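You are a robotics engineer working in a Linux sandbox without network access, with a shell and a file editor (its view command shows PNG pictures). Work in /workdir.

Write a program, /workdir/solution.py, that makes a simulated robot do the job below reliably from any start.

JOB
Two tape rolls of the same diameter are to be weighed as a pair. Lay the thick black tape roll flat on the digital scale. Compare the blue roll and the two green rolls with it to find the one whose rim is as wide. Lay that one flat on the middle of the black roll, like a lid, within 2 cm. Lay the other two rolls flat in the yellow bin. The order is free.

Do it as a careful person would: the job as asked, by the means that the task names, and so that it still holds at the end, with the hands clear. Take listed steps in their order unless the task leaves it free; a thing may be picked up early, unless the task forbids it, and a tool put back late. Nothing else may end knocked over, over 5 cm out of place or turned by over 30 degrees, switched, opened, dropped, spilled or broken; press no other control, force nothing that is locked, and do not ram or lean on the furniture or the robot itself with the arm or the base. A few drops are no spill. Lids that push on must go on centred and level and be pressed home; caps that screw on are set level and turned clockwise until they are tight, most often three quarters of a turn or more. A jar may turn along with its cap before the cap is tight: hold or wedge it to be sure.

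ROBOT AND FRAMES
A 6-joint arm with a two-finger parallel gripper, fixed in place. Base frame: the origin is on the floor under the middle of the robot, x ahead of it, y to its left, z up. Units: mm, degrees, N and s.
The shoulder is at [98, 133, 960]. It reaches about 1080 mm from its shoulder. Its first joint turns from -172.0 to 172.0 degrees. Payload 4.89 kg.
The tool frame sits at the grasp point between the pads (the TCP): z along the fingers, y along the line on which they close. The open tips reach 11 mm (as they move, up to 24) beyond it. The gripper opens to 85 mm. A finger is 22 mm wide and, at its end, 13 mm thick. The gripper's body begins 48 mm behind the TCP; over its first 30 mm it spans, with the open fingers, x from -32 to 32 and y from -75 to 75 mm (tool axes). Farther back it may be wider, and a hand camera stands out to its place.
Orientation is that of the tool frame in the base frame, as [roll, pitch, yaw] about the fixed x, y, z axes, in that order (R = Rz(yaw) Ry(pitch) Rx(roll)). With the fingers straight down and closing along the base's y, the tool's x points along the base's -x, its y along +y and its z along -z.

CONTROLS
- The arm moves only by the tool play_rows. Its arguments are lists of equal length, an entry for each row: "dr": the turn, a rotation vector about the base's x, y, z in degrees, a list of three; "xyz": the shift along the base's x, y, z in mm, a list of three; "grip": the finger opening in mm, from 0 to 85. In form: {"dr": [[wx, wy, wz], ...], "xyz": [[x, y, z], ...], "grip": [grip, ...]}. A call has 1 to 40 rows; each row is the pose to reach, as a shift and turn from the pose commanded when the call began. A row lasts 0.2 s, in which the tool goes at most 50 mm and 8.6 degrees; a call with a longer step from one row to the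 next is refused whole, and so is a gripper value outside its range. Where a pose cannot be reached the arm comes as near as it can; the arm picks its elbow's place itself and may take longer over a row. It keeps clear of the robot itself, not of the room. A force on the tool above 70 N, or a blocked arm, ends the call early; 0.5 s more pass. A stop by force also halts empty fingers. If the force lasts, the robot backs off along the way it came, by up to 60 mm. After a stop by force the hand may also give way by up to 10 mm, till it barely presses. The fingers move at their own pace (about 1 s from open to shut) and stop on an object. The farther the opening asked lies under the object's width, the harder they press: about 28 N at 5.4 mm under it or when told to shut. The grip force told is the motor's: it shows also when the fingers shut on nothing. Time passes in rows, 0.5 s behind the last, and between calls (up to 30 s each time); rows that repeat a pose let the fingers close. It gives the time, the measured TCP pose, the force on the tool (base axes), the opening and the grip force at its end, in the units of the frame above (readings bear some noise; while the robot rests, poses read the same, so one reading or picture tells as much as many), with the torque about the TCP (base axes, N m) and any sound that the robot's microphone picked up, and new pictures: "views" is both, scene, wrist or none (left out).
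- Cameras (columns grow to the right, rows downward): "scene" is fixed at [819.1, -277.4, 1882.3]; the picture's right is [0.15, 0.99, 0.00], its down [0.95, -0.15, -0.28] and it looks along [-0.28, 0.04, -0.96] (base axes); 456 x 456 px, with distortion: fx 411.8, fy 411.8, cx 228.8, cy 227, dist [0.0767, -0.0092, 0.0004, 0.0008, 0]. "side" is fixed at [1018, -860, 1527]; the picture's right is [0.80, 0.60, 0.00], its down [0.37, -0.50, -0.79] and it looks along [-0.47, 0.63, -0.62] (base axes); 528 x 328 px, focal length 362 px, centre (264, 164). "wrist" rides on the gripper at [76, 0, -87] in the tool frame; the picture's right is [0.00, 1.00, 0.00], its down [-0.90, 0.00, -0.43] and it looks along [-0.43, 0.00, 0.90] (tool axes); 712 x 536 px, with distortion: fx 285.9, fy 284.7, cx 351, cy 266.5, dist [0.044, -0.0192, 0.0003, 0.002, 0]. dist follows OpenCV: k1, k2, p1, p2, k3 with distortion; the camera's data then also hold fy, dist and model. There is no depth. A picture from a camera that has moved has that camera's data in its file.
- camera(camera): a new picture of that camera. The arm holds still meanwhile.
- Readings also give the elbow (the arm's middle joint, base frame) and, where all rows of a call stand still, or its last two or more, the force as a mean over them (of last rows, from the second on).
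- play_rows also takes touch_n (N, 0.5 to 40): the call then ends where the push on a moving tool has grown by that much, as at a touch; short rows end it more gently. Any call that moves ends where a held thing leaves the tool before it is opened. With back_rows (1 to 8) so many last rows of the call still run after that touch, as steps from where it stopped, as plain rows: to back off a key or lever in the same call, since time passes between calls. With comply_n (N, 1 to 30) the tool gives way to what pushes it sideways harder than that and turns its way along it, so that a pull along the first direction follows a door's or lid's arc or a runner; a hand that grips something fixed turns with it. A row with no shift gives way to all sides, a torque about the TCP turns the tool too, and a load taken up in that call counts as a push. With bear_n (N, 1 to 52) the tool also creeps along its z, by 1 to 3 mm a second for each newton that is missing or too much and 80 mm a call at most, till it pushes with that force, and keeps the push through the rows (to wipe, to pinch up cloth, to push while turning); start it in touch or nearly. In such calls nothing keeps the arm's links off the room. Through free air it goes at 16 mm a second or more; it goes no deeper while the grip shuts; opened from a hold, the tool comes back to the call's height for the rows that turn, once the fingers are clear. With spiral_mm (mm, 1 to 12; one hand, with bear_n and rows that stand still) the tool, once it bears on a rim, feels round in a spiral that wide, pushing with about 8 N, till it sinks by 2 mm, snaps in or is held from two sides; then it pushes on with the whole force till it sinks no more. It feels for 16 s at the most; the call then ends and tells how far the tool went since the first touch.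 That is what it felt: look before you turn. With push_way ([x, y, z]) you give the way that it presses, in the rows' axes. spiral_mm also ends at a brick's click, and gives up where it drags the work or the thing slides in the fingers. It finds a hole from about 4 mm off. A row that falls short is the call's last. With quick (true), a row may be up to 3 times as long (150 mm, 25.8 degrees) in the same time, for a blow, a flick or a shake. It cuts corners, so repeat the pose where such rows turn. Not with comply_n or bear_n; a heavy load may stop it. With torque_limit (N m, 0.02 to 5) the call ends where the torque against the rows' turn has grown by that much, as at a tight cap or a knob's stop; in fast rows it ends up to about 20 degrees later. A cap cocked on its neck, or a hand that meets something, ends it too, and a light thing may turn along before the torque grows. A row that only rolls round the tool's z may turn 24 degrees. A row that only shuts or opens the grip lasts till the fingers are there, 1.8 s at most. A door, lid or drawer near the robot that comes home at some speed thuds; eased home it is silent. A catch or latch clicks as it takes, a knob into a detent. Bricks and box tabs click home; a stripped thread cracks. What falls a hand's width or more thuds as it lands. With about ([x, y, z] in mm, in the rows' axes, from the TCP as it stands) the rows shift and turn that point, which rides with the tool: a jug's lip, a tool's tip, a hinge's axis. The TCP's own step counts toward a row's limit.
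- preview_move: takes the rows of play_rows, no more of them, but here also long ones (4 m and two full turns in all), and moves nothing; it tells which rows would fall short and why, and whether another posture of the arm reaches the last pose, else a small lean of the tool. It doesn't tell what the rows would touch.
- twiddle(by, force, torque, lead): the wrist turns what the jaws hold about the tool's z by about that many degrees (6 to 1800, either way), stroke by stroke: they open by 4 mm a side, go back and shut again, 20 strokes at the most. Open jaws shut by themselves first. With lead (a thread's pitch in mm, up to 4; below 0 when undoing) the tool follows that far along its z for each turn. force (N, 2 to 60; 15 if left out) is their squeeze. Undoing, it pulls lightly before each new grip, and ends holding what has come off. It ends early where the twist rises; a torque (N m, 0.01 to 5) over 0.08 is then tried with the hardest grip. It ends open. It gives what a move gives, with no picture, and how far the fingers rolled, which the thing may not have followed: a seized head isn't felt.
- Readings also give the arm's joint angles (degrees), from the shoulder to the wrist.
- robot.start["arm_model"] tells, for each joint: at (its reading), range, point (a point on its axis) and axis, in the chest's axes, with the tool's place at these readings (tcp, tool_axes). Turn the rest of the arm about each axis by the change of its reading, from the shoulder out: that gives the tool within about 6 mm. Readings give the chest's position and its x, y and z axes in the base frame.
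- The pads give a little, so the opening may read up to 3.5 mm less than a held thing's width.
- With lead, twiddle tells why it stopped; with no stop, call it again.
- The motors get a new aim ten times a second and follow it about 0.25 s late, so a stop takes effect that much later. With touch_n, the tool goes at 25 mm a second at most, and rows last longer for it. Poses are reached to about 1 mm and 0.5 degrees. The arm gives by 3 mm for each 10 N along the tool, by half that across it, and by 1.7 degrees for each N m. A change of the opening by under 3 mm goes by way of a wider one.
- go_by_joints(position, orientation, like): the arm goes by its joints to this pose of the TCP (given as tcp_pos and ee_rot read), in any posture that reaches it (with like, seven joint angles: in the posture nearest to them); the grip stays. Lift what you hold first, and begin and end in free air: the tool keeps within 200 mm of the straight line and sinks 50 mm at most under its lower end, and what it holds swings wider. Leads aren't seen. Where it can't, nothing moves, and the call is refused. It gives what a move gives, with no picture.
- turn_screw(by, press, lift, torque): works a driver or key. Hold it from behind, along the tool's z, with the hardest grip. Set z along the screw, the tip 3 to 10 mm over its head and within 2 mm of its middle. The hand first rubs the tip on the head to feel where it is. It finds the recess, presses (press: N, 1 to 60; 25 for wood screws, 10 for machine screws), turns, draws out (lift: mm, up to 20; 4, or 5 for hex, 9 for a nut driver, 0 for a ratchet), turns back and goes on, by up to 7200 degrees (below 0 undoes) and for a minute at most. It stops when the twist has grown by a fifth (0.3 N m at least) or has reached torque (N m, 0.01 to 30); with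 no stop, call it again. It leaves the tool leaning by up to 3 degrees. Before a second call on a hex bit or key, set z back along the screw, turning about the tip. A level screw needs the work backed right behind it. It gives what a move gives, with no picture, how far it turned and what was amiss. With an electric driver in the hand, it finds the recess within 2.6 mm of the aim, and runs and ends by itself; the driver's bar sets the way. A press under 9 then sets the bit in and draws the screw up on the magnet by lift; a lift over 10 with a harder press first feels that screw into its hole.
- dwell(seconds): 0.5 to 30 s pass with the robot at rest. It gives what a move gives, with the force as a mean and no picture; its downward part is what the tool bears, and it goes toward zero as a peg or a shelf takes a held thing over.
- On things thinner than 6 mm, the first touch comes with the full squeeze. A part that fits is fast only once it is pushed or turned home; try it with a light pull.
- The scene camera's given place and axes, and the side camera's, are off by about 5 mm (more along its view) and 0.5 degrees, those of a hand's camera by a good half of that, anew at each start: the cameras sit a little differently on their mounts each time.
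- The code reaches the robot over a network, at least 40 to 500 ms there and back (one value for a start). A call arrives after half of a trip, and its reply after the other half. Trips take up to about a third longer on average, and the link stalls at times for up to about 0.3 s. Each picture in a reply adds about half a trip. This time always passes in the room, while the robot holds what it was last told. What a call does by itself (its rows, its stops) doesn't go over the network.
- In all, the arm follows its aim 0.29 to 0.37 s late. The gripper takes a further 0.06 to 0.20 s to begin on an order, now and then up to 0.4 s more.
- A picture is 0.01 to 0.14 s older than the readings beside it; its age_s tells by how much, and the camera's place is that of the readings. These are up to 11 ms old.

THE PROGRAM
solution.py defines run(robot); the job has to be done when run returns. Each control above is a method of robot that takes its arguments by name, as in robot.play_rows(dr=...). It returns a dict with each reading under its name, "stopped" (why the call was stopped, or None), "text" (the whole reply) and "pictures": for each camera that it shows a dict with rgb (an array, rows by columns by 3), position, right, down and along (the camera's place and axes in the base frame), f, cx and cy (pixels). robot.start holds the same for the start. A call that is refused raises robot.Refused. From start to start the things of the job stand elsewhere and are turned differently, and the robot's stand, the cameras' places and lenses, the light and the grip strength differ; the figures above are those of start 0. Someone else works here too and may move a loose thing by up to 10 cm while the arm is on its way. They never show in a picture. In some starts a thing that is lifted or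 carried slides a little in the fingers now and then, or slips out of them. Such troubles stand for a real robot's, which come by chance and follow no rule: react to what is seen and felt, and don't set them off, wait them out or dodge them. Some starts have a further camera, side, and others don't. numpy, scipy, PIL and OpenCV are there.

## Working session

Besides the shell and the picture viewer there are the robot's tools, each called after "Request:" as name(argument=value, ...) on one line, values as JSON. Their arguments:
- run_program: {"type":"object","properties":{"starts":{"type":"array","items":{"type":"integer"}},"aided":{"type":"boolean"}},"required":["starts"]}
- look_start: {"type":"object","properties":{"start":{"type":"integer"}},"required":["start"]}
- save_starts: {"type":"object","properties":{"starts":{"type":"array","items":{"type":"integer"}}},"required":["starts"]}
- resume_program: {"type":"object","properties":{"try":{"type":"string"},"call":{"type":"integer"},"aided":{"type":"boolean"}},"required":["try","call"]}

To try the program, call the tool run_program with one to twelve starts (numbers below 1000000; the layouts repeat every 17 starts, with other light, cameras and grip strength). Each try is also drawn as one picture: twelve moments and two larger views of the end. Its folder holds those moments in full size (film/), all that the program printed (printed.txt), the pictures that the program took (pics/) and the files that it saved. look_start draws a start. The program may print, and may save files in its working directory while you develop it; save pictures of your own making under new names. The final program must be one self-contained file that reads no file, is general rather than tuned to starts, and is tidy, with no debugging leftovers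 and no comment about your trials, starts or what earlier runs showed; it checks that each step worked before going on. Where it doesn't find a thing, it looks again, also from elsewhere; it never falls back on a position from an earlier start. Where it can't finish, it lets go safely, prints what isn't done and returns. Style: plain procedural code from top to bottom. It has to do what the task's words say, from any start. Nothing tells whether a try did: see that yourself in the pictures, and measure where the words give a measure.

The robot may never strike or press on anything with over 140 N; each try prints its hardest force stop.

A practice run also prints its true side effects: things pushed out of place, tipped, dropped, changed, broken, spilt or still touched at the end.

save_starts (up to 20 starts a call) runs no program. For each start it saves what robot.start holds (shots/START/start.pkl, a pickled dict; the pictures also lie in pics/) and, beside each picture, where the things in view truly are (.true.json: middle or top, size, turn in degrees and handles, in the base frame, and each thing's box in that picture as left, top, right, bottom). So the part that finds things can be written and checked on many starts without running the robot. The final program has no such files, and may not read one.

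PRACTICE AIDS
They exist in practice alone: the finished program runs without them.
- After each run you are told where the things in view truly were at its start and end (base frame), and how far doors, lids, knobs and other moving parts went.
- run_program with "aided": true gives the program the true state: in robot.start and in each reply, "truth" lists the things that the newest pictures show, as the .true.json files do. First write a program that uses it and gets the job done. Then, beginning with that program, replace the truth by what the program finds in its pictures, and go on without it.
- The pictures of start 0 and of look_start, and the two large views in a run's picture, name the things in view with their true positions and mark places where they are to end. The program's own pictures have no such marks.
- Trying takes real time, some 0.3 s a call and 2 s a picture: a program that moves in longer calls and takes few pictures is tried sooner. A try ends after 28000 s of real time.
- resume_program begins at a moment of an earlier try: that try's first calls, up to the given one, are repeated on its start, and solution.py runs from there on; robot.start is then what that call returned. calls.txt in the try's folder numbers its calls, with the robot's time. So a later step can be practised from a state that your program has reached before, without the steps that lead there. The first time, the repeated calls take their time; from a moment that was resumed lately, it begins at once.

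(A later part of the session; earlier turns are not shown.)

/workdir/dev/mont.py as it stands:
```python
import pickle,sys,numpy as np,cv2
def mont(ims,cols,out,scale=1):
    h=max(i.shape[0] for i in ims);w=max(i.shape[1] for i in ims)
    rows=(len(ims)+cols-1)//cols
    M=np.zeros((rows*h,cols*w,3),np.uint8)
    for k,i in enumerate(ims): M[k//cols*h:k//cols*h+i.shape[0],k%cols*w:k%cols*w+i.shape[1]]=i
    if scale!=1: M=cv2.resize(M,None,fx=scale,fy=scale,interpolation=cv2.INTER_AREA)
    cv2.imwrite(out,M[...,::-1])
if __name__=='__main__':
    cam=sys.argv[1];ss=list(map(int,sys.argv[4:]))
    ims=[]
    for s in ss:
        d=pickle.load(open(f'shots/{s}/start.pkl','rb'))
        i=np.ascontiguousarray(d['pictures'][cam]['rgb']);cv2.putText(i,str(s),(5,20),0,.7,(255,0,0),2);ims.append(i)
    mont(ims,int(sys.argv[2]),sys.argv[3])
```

Request:
run_program(starts=[1,4,6,11,12,16], aided=true)

```text
start 1: the program ran to its end; ended at 34 s after 11 calls; force stops 0; side effects: none; picture: runs/003_start1/film.png
truly, at the start (base frame, mm): duct tape middle [625.0, -205.0, 874.0], turned -134.0 degrees; digital scale pan top [345.0, -444.0, 868.0], turned -135.0 degrees; masking tape middle [732.0, -50.0, 862.0], turned -55.0 degrees; insulating tape middle [743.0, -290.0, 859.0], turned 82.0 degrees; done bin top [482.0, -655.0, 854.0], turned -153.0 degrees; insulating tape middle [821.0, -528.0, 859.0], turned -101.0 degrees; digital scale middle [333.0, -431.0, 859.0], turned -135.0 degrees; digital scale tare button middle [233.0, -409.0, 869.0], slid to -0.0 (shut 0.0, open 2.0); finished parts bin middle [482.0, -655.0, 905.0], turned -153.0 degrees
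truly, at the end (base frame, mm): duct tape middle [625.0, -205.0, 874.0], turned -134.0 degrees; digital scale pan top [345.0, -444.0, 868.0], turned -135.0 degrees; masking tape middle [732.0, -50.0, 862.0], turned -55.0 degrees; insulating tape middle [743.0, -290.0, 859.0], turned 82.0 degrees; done bin top [482.0, -655.0, 854.0], turned -153.0 degrees; insulating tape middle [821.0, -528.0, 859.0], turned -101.0 degrees; pre-inked stamp middle [686.0, -360.0, 889.0], turned -135.0 degrees; date stamp middle [725.0, -456.0, 891.0], turned -135.0 degrees; marker plate middle [718.0, -534.0, 851.0], turned -49.0 degrees; marker plate middle [746.0, -562.0, 851.0], turned -46.0 degrees; nut driver middle [934.0, -339.0, 865.0], turned 45.0 degrees; marker plate middle [665.0, -587.0, 851.0], turned -43.0 degrees; cross screwdriver middle [969.0, -374.0, 865.0], turned 45.0 degrees; marker plate middle [693.0, -615.0, 851.0], turned -40.0 degrees; earth lead middle [906.0, -177.0, 853.0]; earth lead middle [871.0, -142.0, 853.0]
truly, parts that move: digital scale tare button slides from 0 (shut) to 2 (open) mm: -0 at the start, -0 to -0 on the way, -0 at the end; printer lid turns from 0 (shut) to 88 (open) degrees: -0 at the start, -0 to -0 on the way, -0 at the end; PRINT key slides from 0 (shut) to 3 (open) mm: -0 at the start, -0 to -0 on the way, -0 at the end
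[618.1, -201.6, 1149.0] [-180.0, 0.0, 180.0] [-32.9, 11.7, 0.0, 76.1, 87.8, 90.0, -33.0] None
[721.6, -148.7, 1101.5] [-179.9, -9.8, 150.1] [-24.4, 30.5, 0.0, 55.0, 75.7, 89.2, 5.4] None
[600.4, -398.7, 1121.2] [179.8, -10.2, 134.8] [-47.8, 30.2, 0.0, 52.5, 72.5, 90.2, -2.6] None
[419.4, -480.4, 1079.0] [180.0, -10.1, 130.2] [-65.0, 19.1, 0.0, 75.0, 84.2, 92.6, -15.0] None
[550.6, -519.9, 1079.4] [179.9, -14.9, 50.0] [-62.2, 31.3, 0.0, 58.8, 84.4, 76.1, 67.1] None
[650.5, -300.5, 1117.0] [-179.8, -20.0, 49.8] [-46.0, 19.8, 0.0, 71.9, 89.4, 70.1, 83.7] None
[638.4, -201.4, 1122.0] [179.6, -20.1, 0.1] [-36.5, 4.6, 0.0, 94.6, 115.8, 78.4, 145.1] None
[599.5, -250.1, 1119.4] [-180.0, -19.9, -120.1] [-29.8, 13.8, 0.0, 79.9, 93.6, 109.9, -89.7] None
[519.3, -399.7, 1081.7] [-179.6, 10.0, -135.2] [-57.8, 13.9, 0.0, 83.4, 95.5, 80.2, -102.7] None
[701.0, -350.8, 1057.9] [179.6, -19.9, 150.2] [-38.4, 49.9, 0.0, 27.5, 57.7, 92.5, -8.1] None
clock: 34.0
tcp_pos: [701.0, -350.8, 1057.9]
ee_rot: [179.6, -19.9, 150.2]
wrist_force: [-0.3, 0.6, 0.6]
mean force: [0.03, 0.04, 0.34]
moment: [0.02, 0.01, 0.0]
grip_width: 85.1
grasp_force: 0.0
joint angles: [-38.4, 49.9, 0.0, 27.5, 57.7, 92.5, -8.1]
elbow: [318.3, -196.3, 1233.7]
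joints allow a turn about the tool's z of: [180.0, -160.0]
chest position: [-0.1, 0.0, 959.9]
chest axes: [[1.0, 0.0, 0.0], [0.0, 1.0, 0.0], [0.0, 0.0, 1.0]]

start 4: the program ran to its end; ended at 32 s after 11 calls; force stops 0; side effects: none; picture: runs/003_start4/film.png
truly, at the start (base frame, mm): duct tape middle [566.0, -104.0, 874.0], turned 162.0 degrees; digital scale pan top [416.0, -373.0, 868.0], turned -135.0 degrees; masking tape middle [797.0, 43.0, 862.0], turned 81.0 degrees; insulating tape middle [603.0, -400.0, 859.0], turned 147.0 degrees; done bin top [573.0, -587.0, 854.0], turned 45.0 degrees; insulating tape middle [726.0, -226.0, 859.0], turned 149.0 degrees; digital scale middle [403.0, -360.0, 859.0], turned -135.0 degrees; digital scale tare button middle [303.0, -339.0, 869.0], slid to -0.0 (shut 0.0, open 2.0); finished parts bin middle [573.0, -587.0, 905.0], turned 45.0 degrees
truly, at the end (base frame, mm): duct tape middle [566.0, -104.0, 874.0], turned 162.0 degrees; digital scale pan top [416.0, -373.0, 868.0], turned -135.0 degrees; masking tape middle [797.0, 43.0, 862.0], turned 81.0 degrees; insulating tape middle [603.0, -400.0, 859.0], turned 147.0 degrees; done bin top [573.0, -587.0, 854.0], turned 45.0 degrees; insulating tape middle [726.0, -226.0, 859.0], turned 149.0 degrees; date stamp middle [796.0, -385.0, 891.0], turned -135.0 degrees; pre-inked stamp middle [757.0, -290.0, 889.0], turned -135.0 degrees; marker plate middle [789.0, -463.0, 851.0], turned -49.0 degrees; marker plate middle [736.0, -516.0, 851.0], turned -43.0 degrees; marker plate middle [817.0, -491.0, 851.0], turned -46.0 degrees; marker plate middle [764.0, -544.0, 851.0], turned -40.0 degrees; finished parts bin middle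 [573.0, -587.0, 905.0], turned 45.0 degrees; digital scale middle [403.0, -360.0, 859.0], turned -135.0 degrees; printer lid middle [837.0, -660.0, 920.0], turned to -0.0 degrees (shut 0.0, open 88.0); nut driver middle [1004.0, -268.0, 865.0], turned 45.0 degrees
truly, parts that move: digital scale tare button slides from 0 (shut) to 2 (open) mm: -0 at the start, -0 to -0 on the way, -0 at the end; printer lid turns from 0 (shut) to 88 (open) degrees: -0 at the start, -0 to -0 on the way, -0 at the end; PRINT key slides from 0 (shut) to 3 (open) mm: -0 at the start, -0 to -0 on the way, -0 at the end; printer's switch turns from 0 (shut) to 90 (open) degrees: 0 at the start, 0 to 0 on the way, 0 at the end
[620.0, -200.2, 1150.3] [-180.0, 0.0, 180.0] [-32.7, 11.9, 0.0, 75.7, 87.6, 90.0, -32.7] None
[720.3, -148.9, 1099.5] [-179.8, -10.0, 149.8] [-24.4, 30.4, 0.0, 55.4, 75.8, 89.2, 5.7] None
[600.1, -402.1, 1121.2] [179.9, -9.8, 135.2] [-48.0, 30.2, 0.0, 52.5, 72.9, 90.5, -3.2] None
[417.9, -478.6, 1080.7] [179.7, -10.1, 130.3] [-65.2, 18.7, 0.0, 75.1, 84.0, 92.4, -15.2] None
[550.7, -519.9, 1078.1] [-179.8, -15.2, 49.7] [-62.3, 31.5, 0.0, 58.6, 84.0, 76.0, 67.2] None
[651.2, -300.0, 1120.0] [-179.9, -19.9, 50.1] [-45.9, 19.8, 0.0, 71.5, 89.0, 70.2, 83.6] None
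[640.9, -198.8, 1120.2] [179.9, -20.0, 0.0] [-36.2, 4.9, 0.0, 94.5, 115.9, 78.4, 145.5] None
[599.8, -249.5, 1120.7] [179.9, -20.3, -120.2] [-29.6, 14.0, 0.0, 79.5, 93.2, 110.3, -89.4] None
[520.3, -400.0, 1080.4] [180.0, 10.1, -134.7] [-57.7, 14.3, 0.0, 82.9, 94.9, 80.2, -103.2] None
[698.6, -350.2, 1060.0] [-179.8, -20.1, 149.9] [-38.3, 49.7, 0.0, 27.6, 57.4, 93.0, -7.7] None
clock: 31.7
tcp_pos: [698.6, -350.2, 1060.0]
ee_rot: [-179.8, -20.1, 149.9]
wrist_force: [0.4, -0.4, -0.2]
mean force: [-0.3, 0.6, 0.64]
moment: [-0.02, 0.01, 0.01]
grip_width: 85.2
grasp_force: 0.1
joint angles: [-38.3, 49.7, 0.0, 27.6, 57.4, 93.0, -7.7]
elbow: [318.0, -191.0, 1236.1]
joints allow a turn about the tool's z of: [180.0, -160.0]
chest position: [-0.1, -0.1, 960.0]
chest axes: [[1.0, 0.0, 0.0], [0.0, 1.0, 0.0], [0.0, 0.0, 1.0]]

start 6: the program ran to its end; ended at 32 s after 11 calls; force stops 0; side effects: none; picture: runs/003_start6/film.png
truly, at the start (base frame, mm): duct tape middle [519.0, -287.0, 874.0], turned 86.0 degrees; digital scale pan top [416.0, -444.0, 868.0], turned -135.0 degrees; masking tape middle [770.0, -3.0, 862.0], turned 80.0 degrees; insulating tape middle [641.0, -410.0, 859.0], turned -127.0 degrees; done bin top [565.0, -577.0, 854.0], turned -41.0 degrees; insulating tape middle [731.0, -221.0, 859.0], turned 107.0 degrees; digital scale middle [403.0, -431.0, 859.0], turned -135.0 degrees; digital scale tare button middle [304.0, -409.0, 869.0], slid to -0.0 (shut 0.0, open 2.0); finished parts bin middle [565.0, -577.0, 905.0], turned -41.0 degrees
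truly, at the end (base frame, mm): duct tape middle [519.0, -287.0, 874.0], turned 86.0 degrees; digital scale pan top [416.0, -444.0, 868.0], turned -135.0 degrees; masking tape middle [770.0, -3.0, 862.0], turned 80.0 degrees; insulating tape middle [641.0, -410.0, 859.0], turned -127.0 degrees; done bin top [565.0, -577.0, 854.0], turned -41.0 degrees; insulating tape middle [731.0, -221.0, 859.0], turned 107.0 degrees; pre-inked stamp middle [757.0, -360.0, 889.0], turned -135.0 degrees; date stamp middle [796.0, -456.0, 891.0], turned -135.0 degrees; marker plate middle [789.0, -534.0, 851.0], turned -49.0 degrees; finished parts bin middle [565.0, -577.0, 905.0], turned -41.0 degrees; marker plate middle [736.0, -587.0, 851.0], turned -43.0 degrees; marker plate middle [817.0, -562.0, 851.0], turned -46.0 degrees; marker plate middle [764.0, -615.0, 851.0], turned -40.0 degrees; digital scale middle [403.0, -431.0, 859.0], turned -135.0 degrees; nut driver middle [1004.0, -339.0, 865.0], turned 45.0 degrees; earth lead middle [942.0, -142.0, 853.0]
truly, parts that move: digital scale tare button slides from 0 (shut) to 2 (open) mm: -0 at the start, -0 to -0 on the way, -0 at the end; PRINT key slides from 0 (shut) to 3 (open) mm: -0 at the start, -0 to -0 on the way, -0 at the end
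[618.7, -200.7, 1151.0] [180.0, 0.0, -179.9] [-32.8, 11.7, 0.0, 75.8, 87.5, 90.0, -32.9] None
[721.0, -148.9, 1098.4] [-179.8, -10.1, 149.8] [-24.4, 30.6, 0.0, 55.3, 75.8, 89.2, 5.7] None
[598.3, -399.0, 1120.5] [179.7, -9.9, 135.2] [-48.0, 29.7, 0.0, 53.4, 73.2, 90.3, -3.1] None
[422.4, -481.7, 1079.1] [-180.0, -10.0, 129.8] [-64.9, 19.4, 0.0, 74.5, 84.2, 92.5, -14.5] None
[548.7, -520.2, 1081.4] [-179.8, -14.9, 50.0] [-62.3, 31.3, 0.0, 58.4, 83.7, 76.3, 66.9] None
[649.6, -299.5, 1119.4] [179.8, -19.9, 50.0] [-46.0, 19.4, 0.0, 72.2, 89.6, 70.2, 83.6] None
[639.5, -200.2, 1119.8] [-179.9, -20.3, 0.2] [-36.6, 4.8, 0.0, 94.8, 116.0, 77.9, 145.0] None
[600.5, -250.0, 1119.6] [180.0, -20.1, -120.2] [-29.7, 14.0, 0.0, 79.6, 93.4, 110.1, -89.4] None
[519.6, -398.5, 1082.1] [-179.9, 10.0, -134.8] [-57.7, 14.0, 0.0, 83.1, 94.9, 80.2, -103.0] None
[700.1, -351.5, 1057.4] [179.9, -20.1, 150.1] [-38.4, 50.1, 0.0, 27.2, 57.4, 92.9, -8.0] None
clock: 31.9
tcp_pos: [700.1, -351.5, 1057.4]
ee_rot: [179.9, -20.1, 150.1]
wrist_force: [0.2, 0.2, 0.0]
mean force: [-0.2, 0.55, 0.55]
moment: [0.01, -0.03, 0.01]
grip_width: 85.2
grasp_force: 0.1
joint angles: [-38.4, 50.1, 0.0, 27.2, 57.4, 92.9, -8.0]
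elbow: [321.0, -195.4, 1233.2]
joints allow a turn about the tool's z of: [180.0, -160.0]
chest position: [-0.1, -0.1, 960.2]
chest axes: [[1.0, 0.0, 0.0], [0.0, 1.0, 0.0], [0.0, 0.0, 1.0]]

start 11: the program ran to its end; ended at 33 s after 11 calls; force stops 0; side effects: none; picture: runs/003_start11/film.png
truly, at the start (base frame, mm): duct tape middle [509.0, -226.0, 874.0], turned 142.0 degrees; digital scale pan top [416.0, -444.0, 868.0], turned -135.0 degrees; masking tape middle [810.0, 11.0, 862.0], turned 1.0 degrees; insulating tape middle [869.0, -481.0, 859.0], turned -37.0 degrees; done bin top [542.0, -599.0, 854.0], turned 136.0 degrees; insulating tape middle [797.0, -275.0, 859.0], turned -142.0 degrees; digital scale tare button middle [304.0, -409.0, 869.0], slid to -0.0 (shut 0.0, open 2.0); digital scale middle [403.0, -431.0, 859.0], turned -135.0 degrees
truly, at the end (base frame, mm): duct tape middle [509.0, -226.0, 874.0], turned 142.0 degrees; digital scale pan top [416.0, -444.0, 868.0], turned -135.0 degrees; masking tape middle [810.0, 11.0, 862.0], turned 1.0 degrees; insulating tape middle [869.0, -481.0, 859.0], turned -37.0 degrees; done bin top [542.0, -599.0, 854.0], turned 136.0 degrees; insulating tape middle [797.0, -275.0, 859.0], turned -142.0 degrees; pre-inked stamp middle [757.0, -360.0, 889.0], turned -135.0 degrees; date stamp middle [796.0, -456.0, 891.0], turned -135.0 degrees; marker plate middle [789.0, -534.0, 851.0], turned -49.0 degrees; marker plate middle [736.0, -587.0, 851.0], turned -43.0 degrees; marker plate middle [817.0, -562.0, 851.0], turned -46.0 degrees; finished parts bin middle [542.0, -599.0, 905.0], turned 136.0 degrees; marker plate middle [764.0, -615.0, 851.0], turned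 -40.0 degrees; digital scale middle [403.0, -431.0, 859.0], turned -135.0 degrees; nut driver middle [1004.0, -339.0, 865.0], turned 45.0 degrees; earth lead middle [942.0, -142.0, 853.0]
truly, parts that move: digital scale tare button slides from 0 (shut) to 2 (open) mm: -0 at the start, -0 to -0 on the way, -0 at the end; PRINT key slides from 0 (shut) to 3 (open) mm: -0 at the start, -0 to -0 on the way, -0 at the end
[619.0, -198.2, 1150.0] [-179.9, 0.0, -179.9] [-32.5, 11.7, 0.0, 76.0, 87.7, 90.1, -32.6] None
[720.9, -151.3, 1100.5] [-180.0, -10.1, 150.1] [-24.6, 30.7, 0.0, 54.8, 75.4, 89.1, 5.2] None
[599.6, -401.4, 1119.4] [179.7, -9.8, 134.8] [-48.1, 30.0, 0.0, 53.1, 73.3, 90.2, -2.8] None
[421.0, -481.0, 1081.1] [-179.7, -10.2, 130.1] [-64.8, 19.2, 0.0, 74.4, 83.9, 92.9, -14.7] None
[548.5, -518.3, 1078.8] [179.9, -14.9, 49.8] [-62.3, 30.8, 0.0, 59.6, 84.7, 76.2, 67.2] None
[651.7, -298.9, 1119.0] [-180.0, -19.8, 49.9] [-45.8, 19.7, 0.0, 71.8, 89.4, 70.3, 84.0] None
[639.1, -200.1, 1121.6] [-180.0, -20.2, 0.1] [-36.5, 4.7, 0.0, 94.6, 115.7, 78.1, 145.1] None
[598.8, -250.0, 1120.8] [179.8, -20.1, -119.7] [-29.8, 13.8, 0.0, 79.8, 93.5, 110.1, -90.1] None
[520.1, -398.8, 1076.3] [-179.9, 9.9, -134.9] [-57.6, 14.1, 0.0, 83.7, 95.8, 80.3, -102.8] None
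[700.1, -351.4, 1063.5] [-179.7, -19.9, 149.7] [-38.3, 50.1, 0.0, 26.3, 56.8, 93.1, -7.6] None
clock: 32.6
tcp_pos: [700.1, -351.4, 1063.5]
ee_rot: [-179.7, -19.9, 149.7]
wrist_force: [-0.8, 0.9, -0.4]
mean force: [-0.27, 0.76, 0.56]
moment: [-0.01, 0.0, 0.05]
grip_width: 85.2
grasp_force: 0.0
joint angles: [-38.3, 50.1, 0.0, 26.3, 56.8, 93.1, -7.6]
elbow: [319.9, -197.6, 1234.9]
joints allow a turn about the tool's z of: [180.0, -160.0]
chest position: [0.1, 0.0, 959.9]
chest axes: [[1.0, 0.0, 0.0], [0.0, 1.0, 0.0], [0.0, 0.0, 1.0]]

start 12: the program ran to its end; ended at 33 s after 11 calls; force stops 0; side effects: none; picture: runs/003_start12/film.png
truly, at the start (base frame, mm): duct tape middle [515.0, -177.0, 874.0], turned 47.0 degrees; digital scale pan top [381.0, -409.0, 868.0], turned -135.0 degrees; masking tape middle [787.0, -30.0, 862.0], turned -45.0 degrees; insulating tape middle [582.0, -288.0, 859.0], turned -77.0 degrees; done bin top [543.0, -652.0, 854.0], turned 51.0 degrees; insulating tape middle [698.0, -164.0, 859.0], turned -180.0 degrees; pre-inked stamp middle [721.0, -325.0, 889.0], turned -135.0 degrees; digital scale middle [368.0, -396.0, 859.0], turned -135.0 degrees; date stamp middle [760.0, -420.0, 891.0], turned -135.0 degrees; digital scale tare button middle [268.0, -374.0, 869.0], slid to -0.0 (shut 0.0, open 2.0)
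truly, at the end (base frame, mm): duct tape middle [515.0, -177.0, 874.0], turned 47.0 degrees; digital scale pan top [381.0, -409.0, 868.0], turned -135.0 degrees; masking tape middle [787.0, -30.0, 862.0], turned -45.0 degrees; insulating tape middle [582.0, -288.0, 859.0], turned -77.0 degrees; done bin top [543.0, -652.0, 854.0], turned 51.0 degrees; insulating tape middle [698.0, -164.0, 859.0], turned -180.0 degrees; pre-inked stamp middle [721.0, -325.0, 889.0], turned -135.0 degrees; date stamp middle [760.0, -420.0, 891.0], turned -135.0 degrees; marker plate middle [753.0, -498.0, 851.0], turned -49.0 degrees; marker plate middle [782.0, -526.0, 851.0], turned -46.0 degrees; marker plate middle [700.0, -551.0, 851.0], turned -43.0 degrees; marker plate middle [729.0, -580.0, 851.0], turned -40.0 degrees; nut driver middle [969.0, -304.0, 865.0], turned 45.0 degrees; cross screwdriver middle [1004.0, -339.0, 865.0], turned 45.0 degrees; finished parts bin middle [543.0, -652.0, 905.0], turned 51.0 degrees; earth lead middle [942.0, -142.0, 853.0]
truly, parts that move: digital scale tare button slides from 0 (shut) to 2 (open) mm: -0 at the start, -0 to -0 on the way, -0 at the end; printer lid turns from 0 (shut) to 88 (open) degrees: -0 at the start, -0 to -0 on the way, -0 at the end; PRINT key slides from 0 (shut) to 3 (open) mm: -0 at the start, -0 to -0 on the way, -0 at the end
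[620.6, -199.7, 1150.2] [-180.0, 0.0, -179.9] [-32.6, 12.0, 0.0, 75.6, 87.6, 90.0, -32.7] None
[719.7, -150.3, 1099.4] [179.9, -10.0, 150.1] [-24.6, 30.3, 0.0, 55.5, 75.9, 89.0, 5.3] None
[599.9, -400.7, 1120.5] [179.9, -10.0, 134.8] [-47.9, 30.2, 0.0, 52.6, 72.8, 90.4, -2.7] None
[418.9, -479.6, 1080.3] [-179.8, -10.0, 129.9] [-65.0, 18.8, 0.0, 75.1, 84.3, 92.8, -14.6] None
[551.0, -520.3, 1079.3] [179.9, -15.1, 50.2] [-62.3, 31.3, 0.0, 58.6, 84.2, 76.0, 66.8] None
[649.4, -298.6, 1119.9] [179.9, -19.8, 49.8] [-45.9, 19.3, 0.0, 72.1, 89.5, 70.3, 84.0] None
[640.6, -200.8, 1120.9] [-179.8, -20.2, 0.2] [-36.6, 5.0, 0.0, 94.3, 115.6, 77.9, 144.9] None
[599.8, -249.8, 1120.4] [179.9, -19.7, -120.0] [-29.9, 13.9, 0.0, 79.6, 93.3, 109.7, -89.8] None
[521.2, -399.1, 1079.8] [-180.0, 9.8, -135.2] [-57.5, 14.2, 0.0, 83.1, 95.2, 80.5, -102.5] None
[699.2, -350.9, 1059.7] [-179.8, -20.0, 150.1] [-38.3, 49.7, 0.0, 27.6, 57.5, 93.0, -7.9] None
clock: 32.7
tcp_pos: [699.2, -350.9, 1059.7]
ee_rot: [-179.8, -20.0, 150.1]
wrist_force: [0.0, -0.5, -0.2]
mean force: [-0.09, 0.3, 0.56]
moment: [0.02, 0.02, 0.01]
grip_width: 85.4
grasp_force: 0.0
joint angles: [-38.3, 49.7, 0.0, 27.6, 57.5, 93.0, -7.9]
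elbow: [318.1, -194.2, 1235.2]
joints allow a turn about the tool's z of: [180.0, -160.0]
chest position: [0.0, 0.0, 960.0]
chest axes: [[1.0, 0.0, 0.0], [0.0, 1.0, 0.0], [0.0, 0.0, 1.0]]

start 16: the program ran to its end; ended at 36 s after 11 calls; force stops 0; side effects: none; picture: runs/003_start16/film.png
truly, at the start (base frame, mm): duct tape middle [631.0, -304.0, 874.0], turned 55.0 degrees; digital scale pan top [416.0, -444.0, 868.0], turned -135.0 degrees; masking tape middle [681.0, -112.0, 862.0], turned 106.0 degrees; insulating tape middle [684.0, -528.0, 859.0], turned 65.0 degrees; done bin top [573.0, -658.0, 854.0], turned 45.0 degrees; insulating tape middle [819.0, -218.0, 859.0], turned 41.0 degrees
truly, at the end (base frame, mm): duct tape middle [631.0, -304.0, 874.0], turned 55.0 degrees; digital scale pan top [416.0, -444.0, 868.0], turned -135.0 degrees; masking tape middle [681.0, -112.0, 862.0], turned 106.0 degrees; insulating tape middle [684.0, -528.0, 859.0], turned 65.0 degrees; done bin top [573.0, -658.0, 854.0], turned 45.0 degrees; insulating tape middle [819.0, -218.0, 859.0], turned 41.0 degrees; pre-inked stamp middle [757.0, -361.0, 889.0], turned -135.0 degrees; date stamp middle [795.0, -456.0, 891.0], turned -135.0 degrees; marker plate middle [788.0, -534.0, 851.0], turned -49.0 degrees; marker plate middle [735.0, -587.0, 851.0], turned -43.0 degrees; marker plate middle [817.0, -562.0, 851.0], turned -46.0 degrees; marker plate middle [764.0, -615.0, 851.0], turned -40.0 degrees; digital scale middle [403.0, -431.0, 859.0], turned -135.0 degrees; nut driver middle [1004.0, -339.0, 865.0], turned 45.0 degrees; finished parts bin middle [573.0, -658.0, 905.0], turned 45.0 degrees; earth lead middle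 [941.0, -142.0, 853.0]
truly, parts that move: digital scale tare button slides from 0 (shut) to 2 (open) mm: -0 at the start, -0 to -0 on the way, -0 at the end; PRINT key slides from 0 (shut) to 3 (open) mm: -0 at the start, -0 to -0 on the way, -0 at the end
[620.3, -200.1, 1149.5] [-180.0, 0.0, -180.0] [-32.7, 11.9, 0.0, 75.7, 87.7, 90.0, -32.7] None
[718.7, -150.7, 1101.1] [-179.8, -9.9, 150.2] [-24.6, 30.2, 0.0, 55.5, 75.8, 89.3, 5.2] None
[600.5, -399.5, 1119.1] [179.7, -10.0, 135.1] [-47.9, 30.1, 0.0, 53.0, 73.1, 90.2, -2.9] None
[417.7, -480.1, 1080.2] [179.9, -10.1, 129.7] [-65.2, 18.8, 0.0, 75.1, 84.1, 92.5, -14.7] None
[552.3, -519.9, 1081.1] [-180.0, -15.1, 49.9] [-62.2, 31.5, 0.0, 58.1, 83.8, 76.0, 67.2] None
[650.3, -301.0, 1119.0] [-179.6, -19.8, 50.0] [-46.0, 20.0, 0.0, 71.2, 88.7, 70.4, 83.5] None
[640.4, -200.0, 1120.2] [-180.0, -20.2, 0.2] [-36.5, 4.8, 0.0, 94.6, 115.9, 78.1, 145.1] None
[598.8, -249.8, 1120.8] [180.0, -19.9, -119.8] [-29.9, 13.7, 0.0, 79.9, 93.6, 109.9, -90.1] None
[520.8, -401.4, 1080.0] [179.7, 9.9, -135.4] [-57.6, 14.6, 0.0, 82.6, 94.8, 80.4, -102.5] None
[699.2, -350.0, 1059.2] [-179.9, -20.0, 150.2] [-38.3, 49.6, 0.0, 27.8, 57.7, 93.0, -8.0] None
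clock: 35.6
tcp_pos: [699.2, -350.0, 1059.2]
ee_rot: [-179.9, -20.0, 150.2]
wrist_force: [0.0, -0.4, -1.1]
mean force: [-0.09, 0.16, 0.71]
moment: [0.02, 0.01, 0.02]
grip_width: 85.1
grasp_force: 0.2
joint angles: [-38.3, 49.6, 0.0, 27.8, 57.7, 93.0, -8.0]
elbow: [319.1, -195.4, 1233.6]
joints allow a turn about the tool's z of: [180.0, -160.0]
chest position: [0.0, -0.1, 960.0]
chest axes: [[1.0, 0.0, 0.0], [0.0, 1.0, 0.0], [0.0, 0.0, 1.0]]
```

```bash
cd /workdir && python3 -c "
import pickle,sys
sys.path.insert(0,'dev')
from mont import mont
o=pickle.load(open('runs/003_start11/views.pkl','rb'))
mont([r['pictures']['wrist']['rgb'] for r in o[1:10]],3,'dev/m1.png',0.8)
"
```

```text
(no output)
```

View /workdir/dev/m1.png

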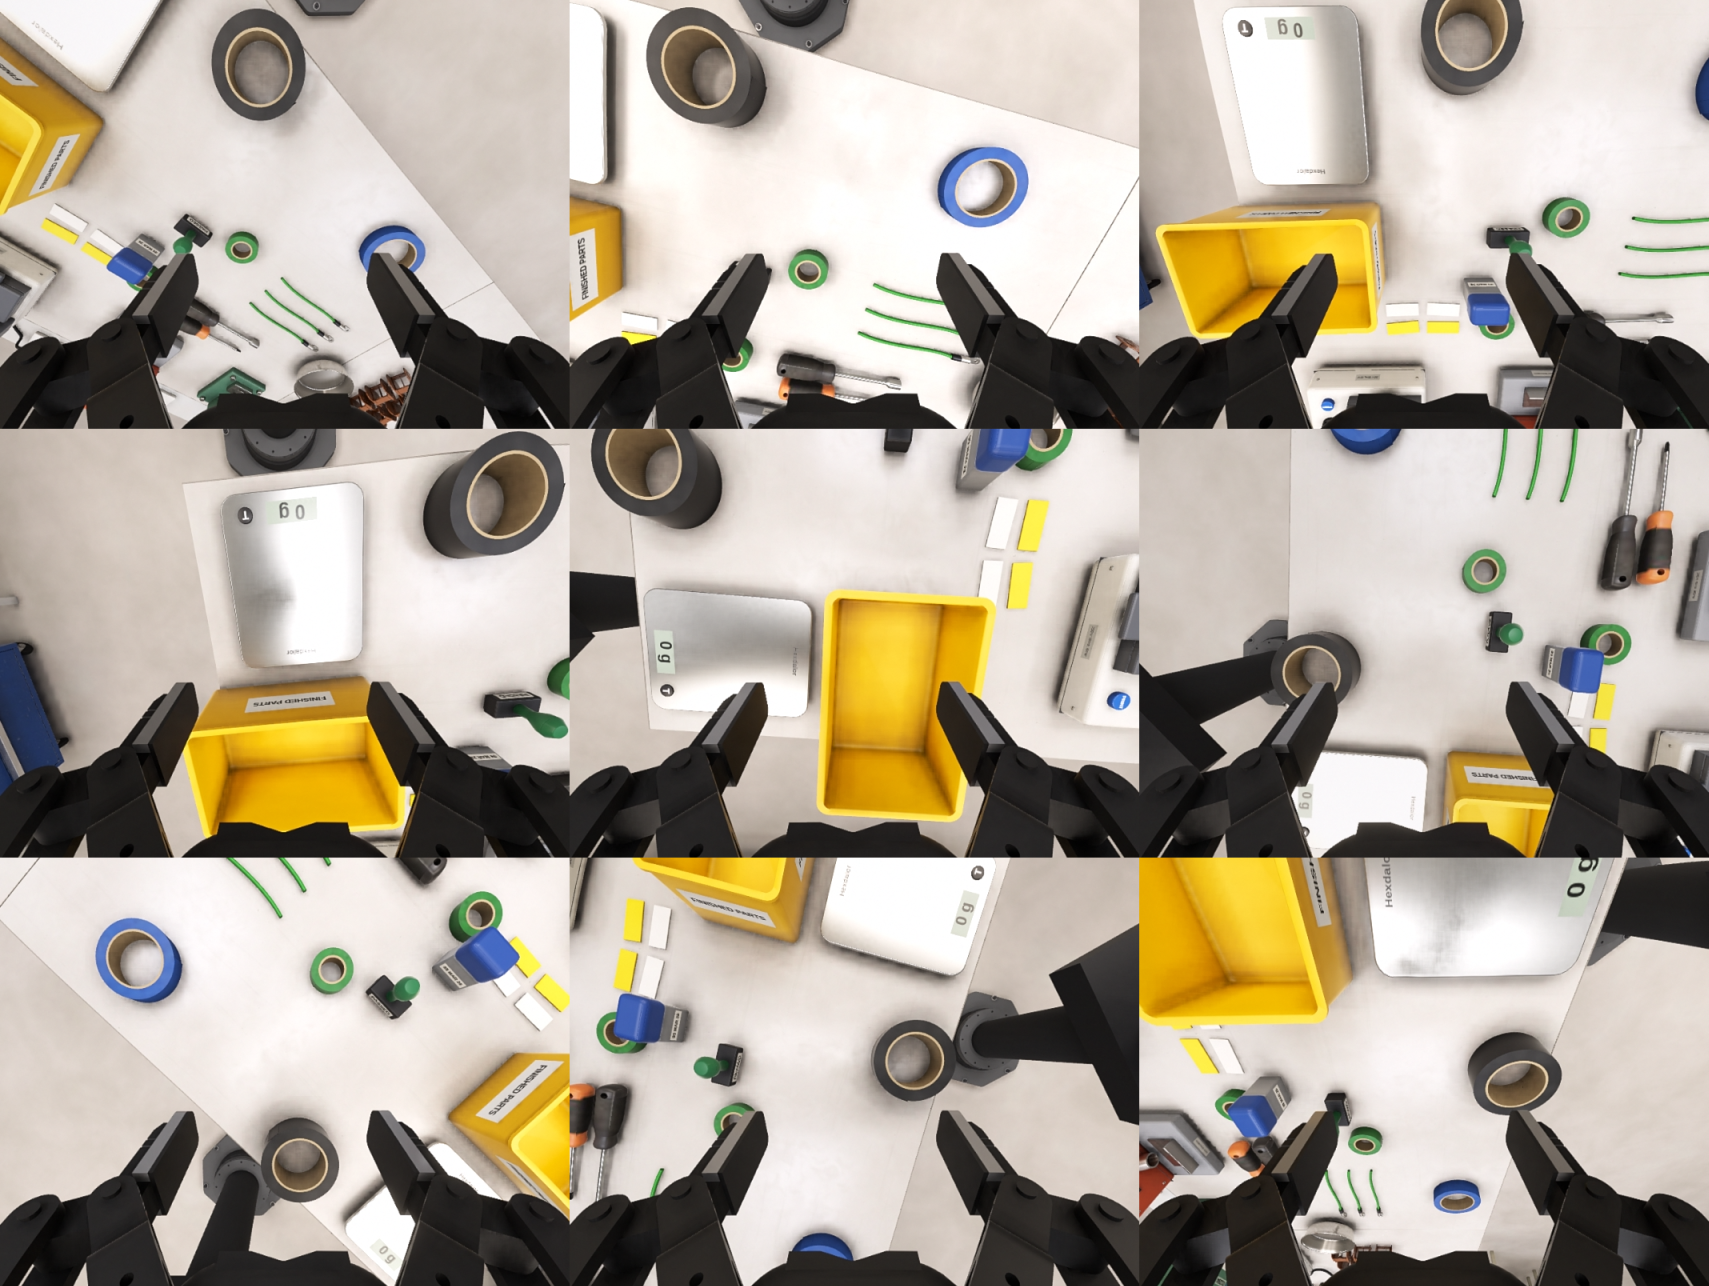

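```bash
cd /workdir && cat > dev/data.py <<'E'
import pickle,json,glob,numpy as np
def things(s):
    return json.load(open(f'/workdir/shots/{s%17}/pics/000_scene.true.json'))['things']
def rolls(s):
    nm={'duct tape':'black','masking tape':'blue','insulating tape':'green'}
    return [(nm[t['name']],np.array(t['centre'][:2]),t['size'][0]/2,t['foot_top_z'][1]) for t in things(s) if t['name'] in nm]
def starts():
    for f in sorted(glob.glob('/workdir/shots/*/start.pkl'),key=lambda f:int(f.split('/')[-2])):
        yield int(f.split('/')[-2]),pickle.load(open(f,'rb'))
def views():
    for f in sorted(glob.glob('/workdir/runs/003_start*/views.pkl')):
        yield int(f.split('/')[-2].split('start')[1]),pickle.load(open(f,'rb'))
E
cat > dev/c.py <<'E'
import sys;sys.path.insert(0,'dev')
from data import *
import cv2
def project(c,P):
    d=P-c['position']; z=d@c['along']; x=d@c['right']/z; y=d@c['down']/z
    k1,k2,p1,p2,k3=c.get('dist',[0]*5); r=x*x+y*y; s=1+r*(k1+r*(k2+r*k3))
    return np.stack([c['cx']+c['f']*(x*s+2*p1*x*y+p2*(r+2*x*x)),c['cy']+c.get('fy',c['f'])*(y*s+p1*(r+2*y*y)+2*p2*x*y)],-1)
def bal(rgb):
    f=rgb.reshape(-1,3).astype(np.float32); lo=f.min(1)
    m=(lo>=np.percentile(lo,55))&(lo<=np.percentile(lo,90))
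    return rgb/np.median(f[m],0)
from mont import mont
out={}
ims=[]
def do(pic,s,tag):
    im=bal(pic['rgb']).astype(np.float32)
    for c,xy,R,z in rolls(s):
        a,b=np.meshgrid(np.arange(-80,80.),np.arange(-80,80.))
        uv=project(pic,np.stack([xy[0]+b,xy[1]+a,z+0*a],-1)).astype(np.float32)
        u,v=uv[80,80]
        if not(40<u<im.shape[1]-40 and 40<v<(270 if tag=='w' else 430)): continue
        o=cv2.remap(im,uv[...,0],uv[...,1],cv2.INTER_LINEAR)
        r=np.hypot(a,b)
        col=np.median(o[(r<R-4)&(r>R-9)],0)
        out.setdefault((tag,c),[]).append(col)
        ims.append((tag,c,np.clip(o*220,0,255).astype(np.uint8)))
for s,d in starts(): do(d['pictures']['scene'],s,'s')
for s,o in views():
    for r in o: do(r['pictures']['wrist'],s,'w')
np.set_printoptions(precision=2,suppress=True)
for k,v in out.items():
    v=np.array(v); cool=(v[:,1:].max(1)-v[:,0])/v.max(1)
    print(k,len(v),v.min(0),np.median(v,0),v.max(0),'cool',np.percentile(cool,[0,50,100]))
sel=[]
for t in 'sw':
    for c in ('black','blue','green'):
        l=[i for a,b,i in ims if a==t and b==c]; sel+=l[::max(1,len(l)//10)][:10]
mont(sel,10,'dev/m1.png')
E
python3 dev/c.py
```

```text
('s', 'black') 20 [0.3  0.3  0.29] [0.39 0.37 0.37] [0.65 0.59 0.55] cool [-0.08 -0.04  0.1 ]
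('s', 'blue') 20 [0.33 0.47 0.75] [0.44 0.55 0.85] [0.84 0.87 0.97] cool [0.13 0.51 0.6 ]
('s', 'green') 40 [0.41 0.61 0.39] [0.52 0.71 0.5 ] [0.87 0.88 0.85] cool [0.01 0.25 0.38]
('w', 'black') 33 [0.2  0.2  0.21] [0.36 0.35 0.35] [0.44 0.44 0.46] cool [-0.08 -0.01  0.09]
('w', 'blue') 19 [0. 0. 0.] [0.39 0.53 0.88] [0.45 0.59 0.93] cool [nan nan nan]
('w', 'green') 53 [0.24 0.38 0.24] [0.41 0.7  0.44] [0.55 0.77 0.64] cool [0.16 0.39 0.51]/workdir/dev/c.py:32: RuntimeWarning: invalid value encountered in divide
  v=np.array(v); cool=(v[:,1:].max(1)-v[:,0])/v.max(1)
```

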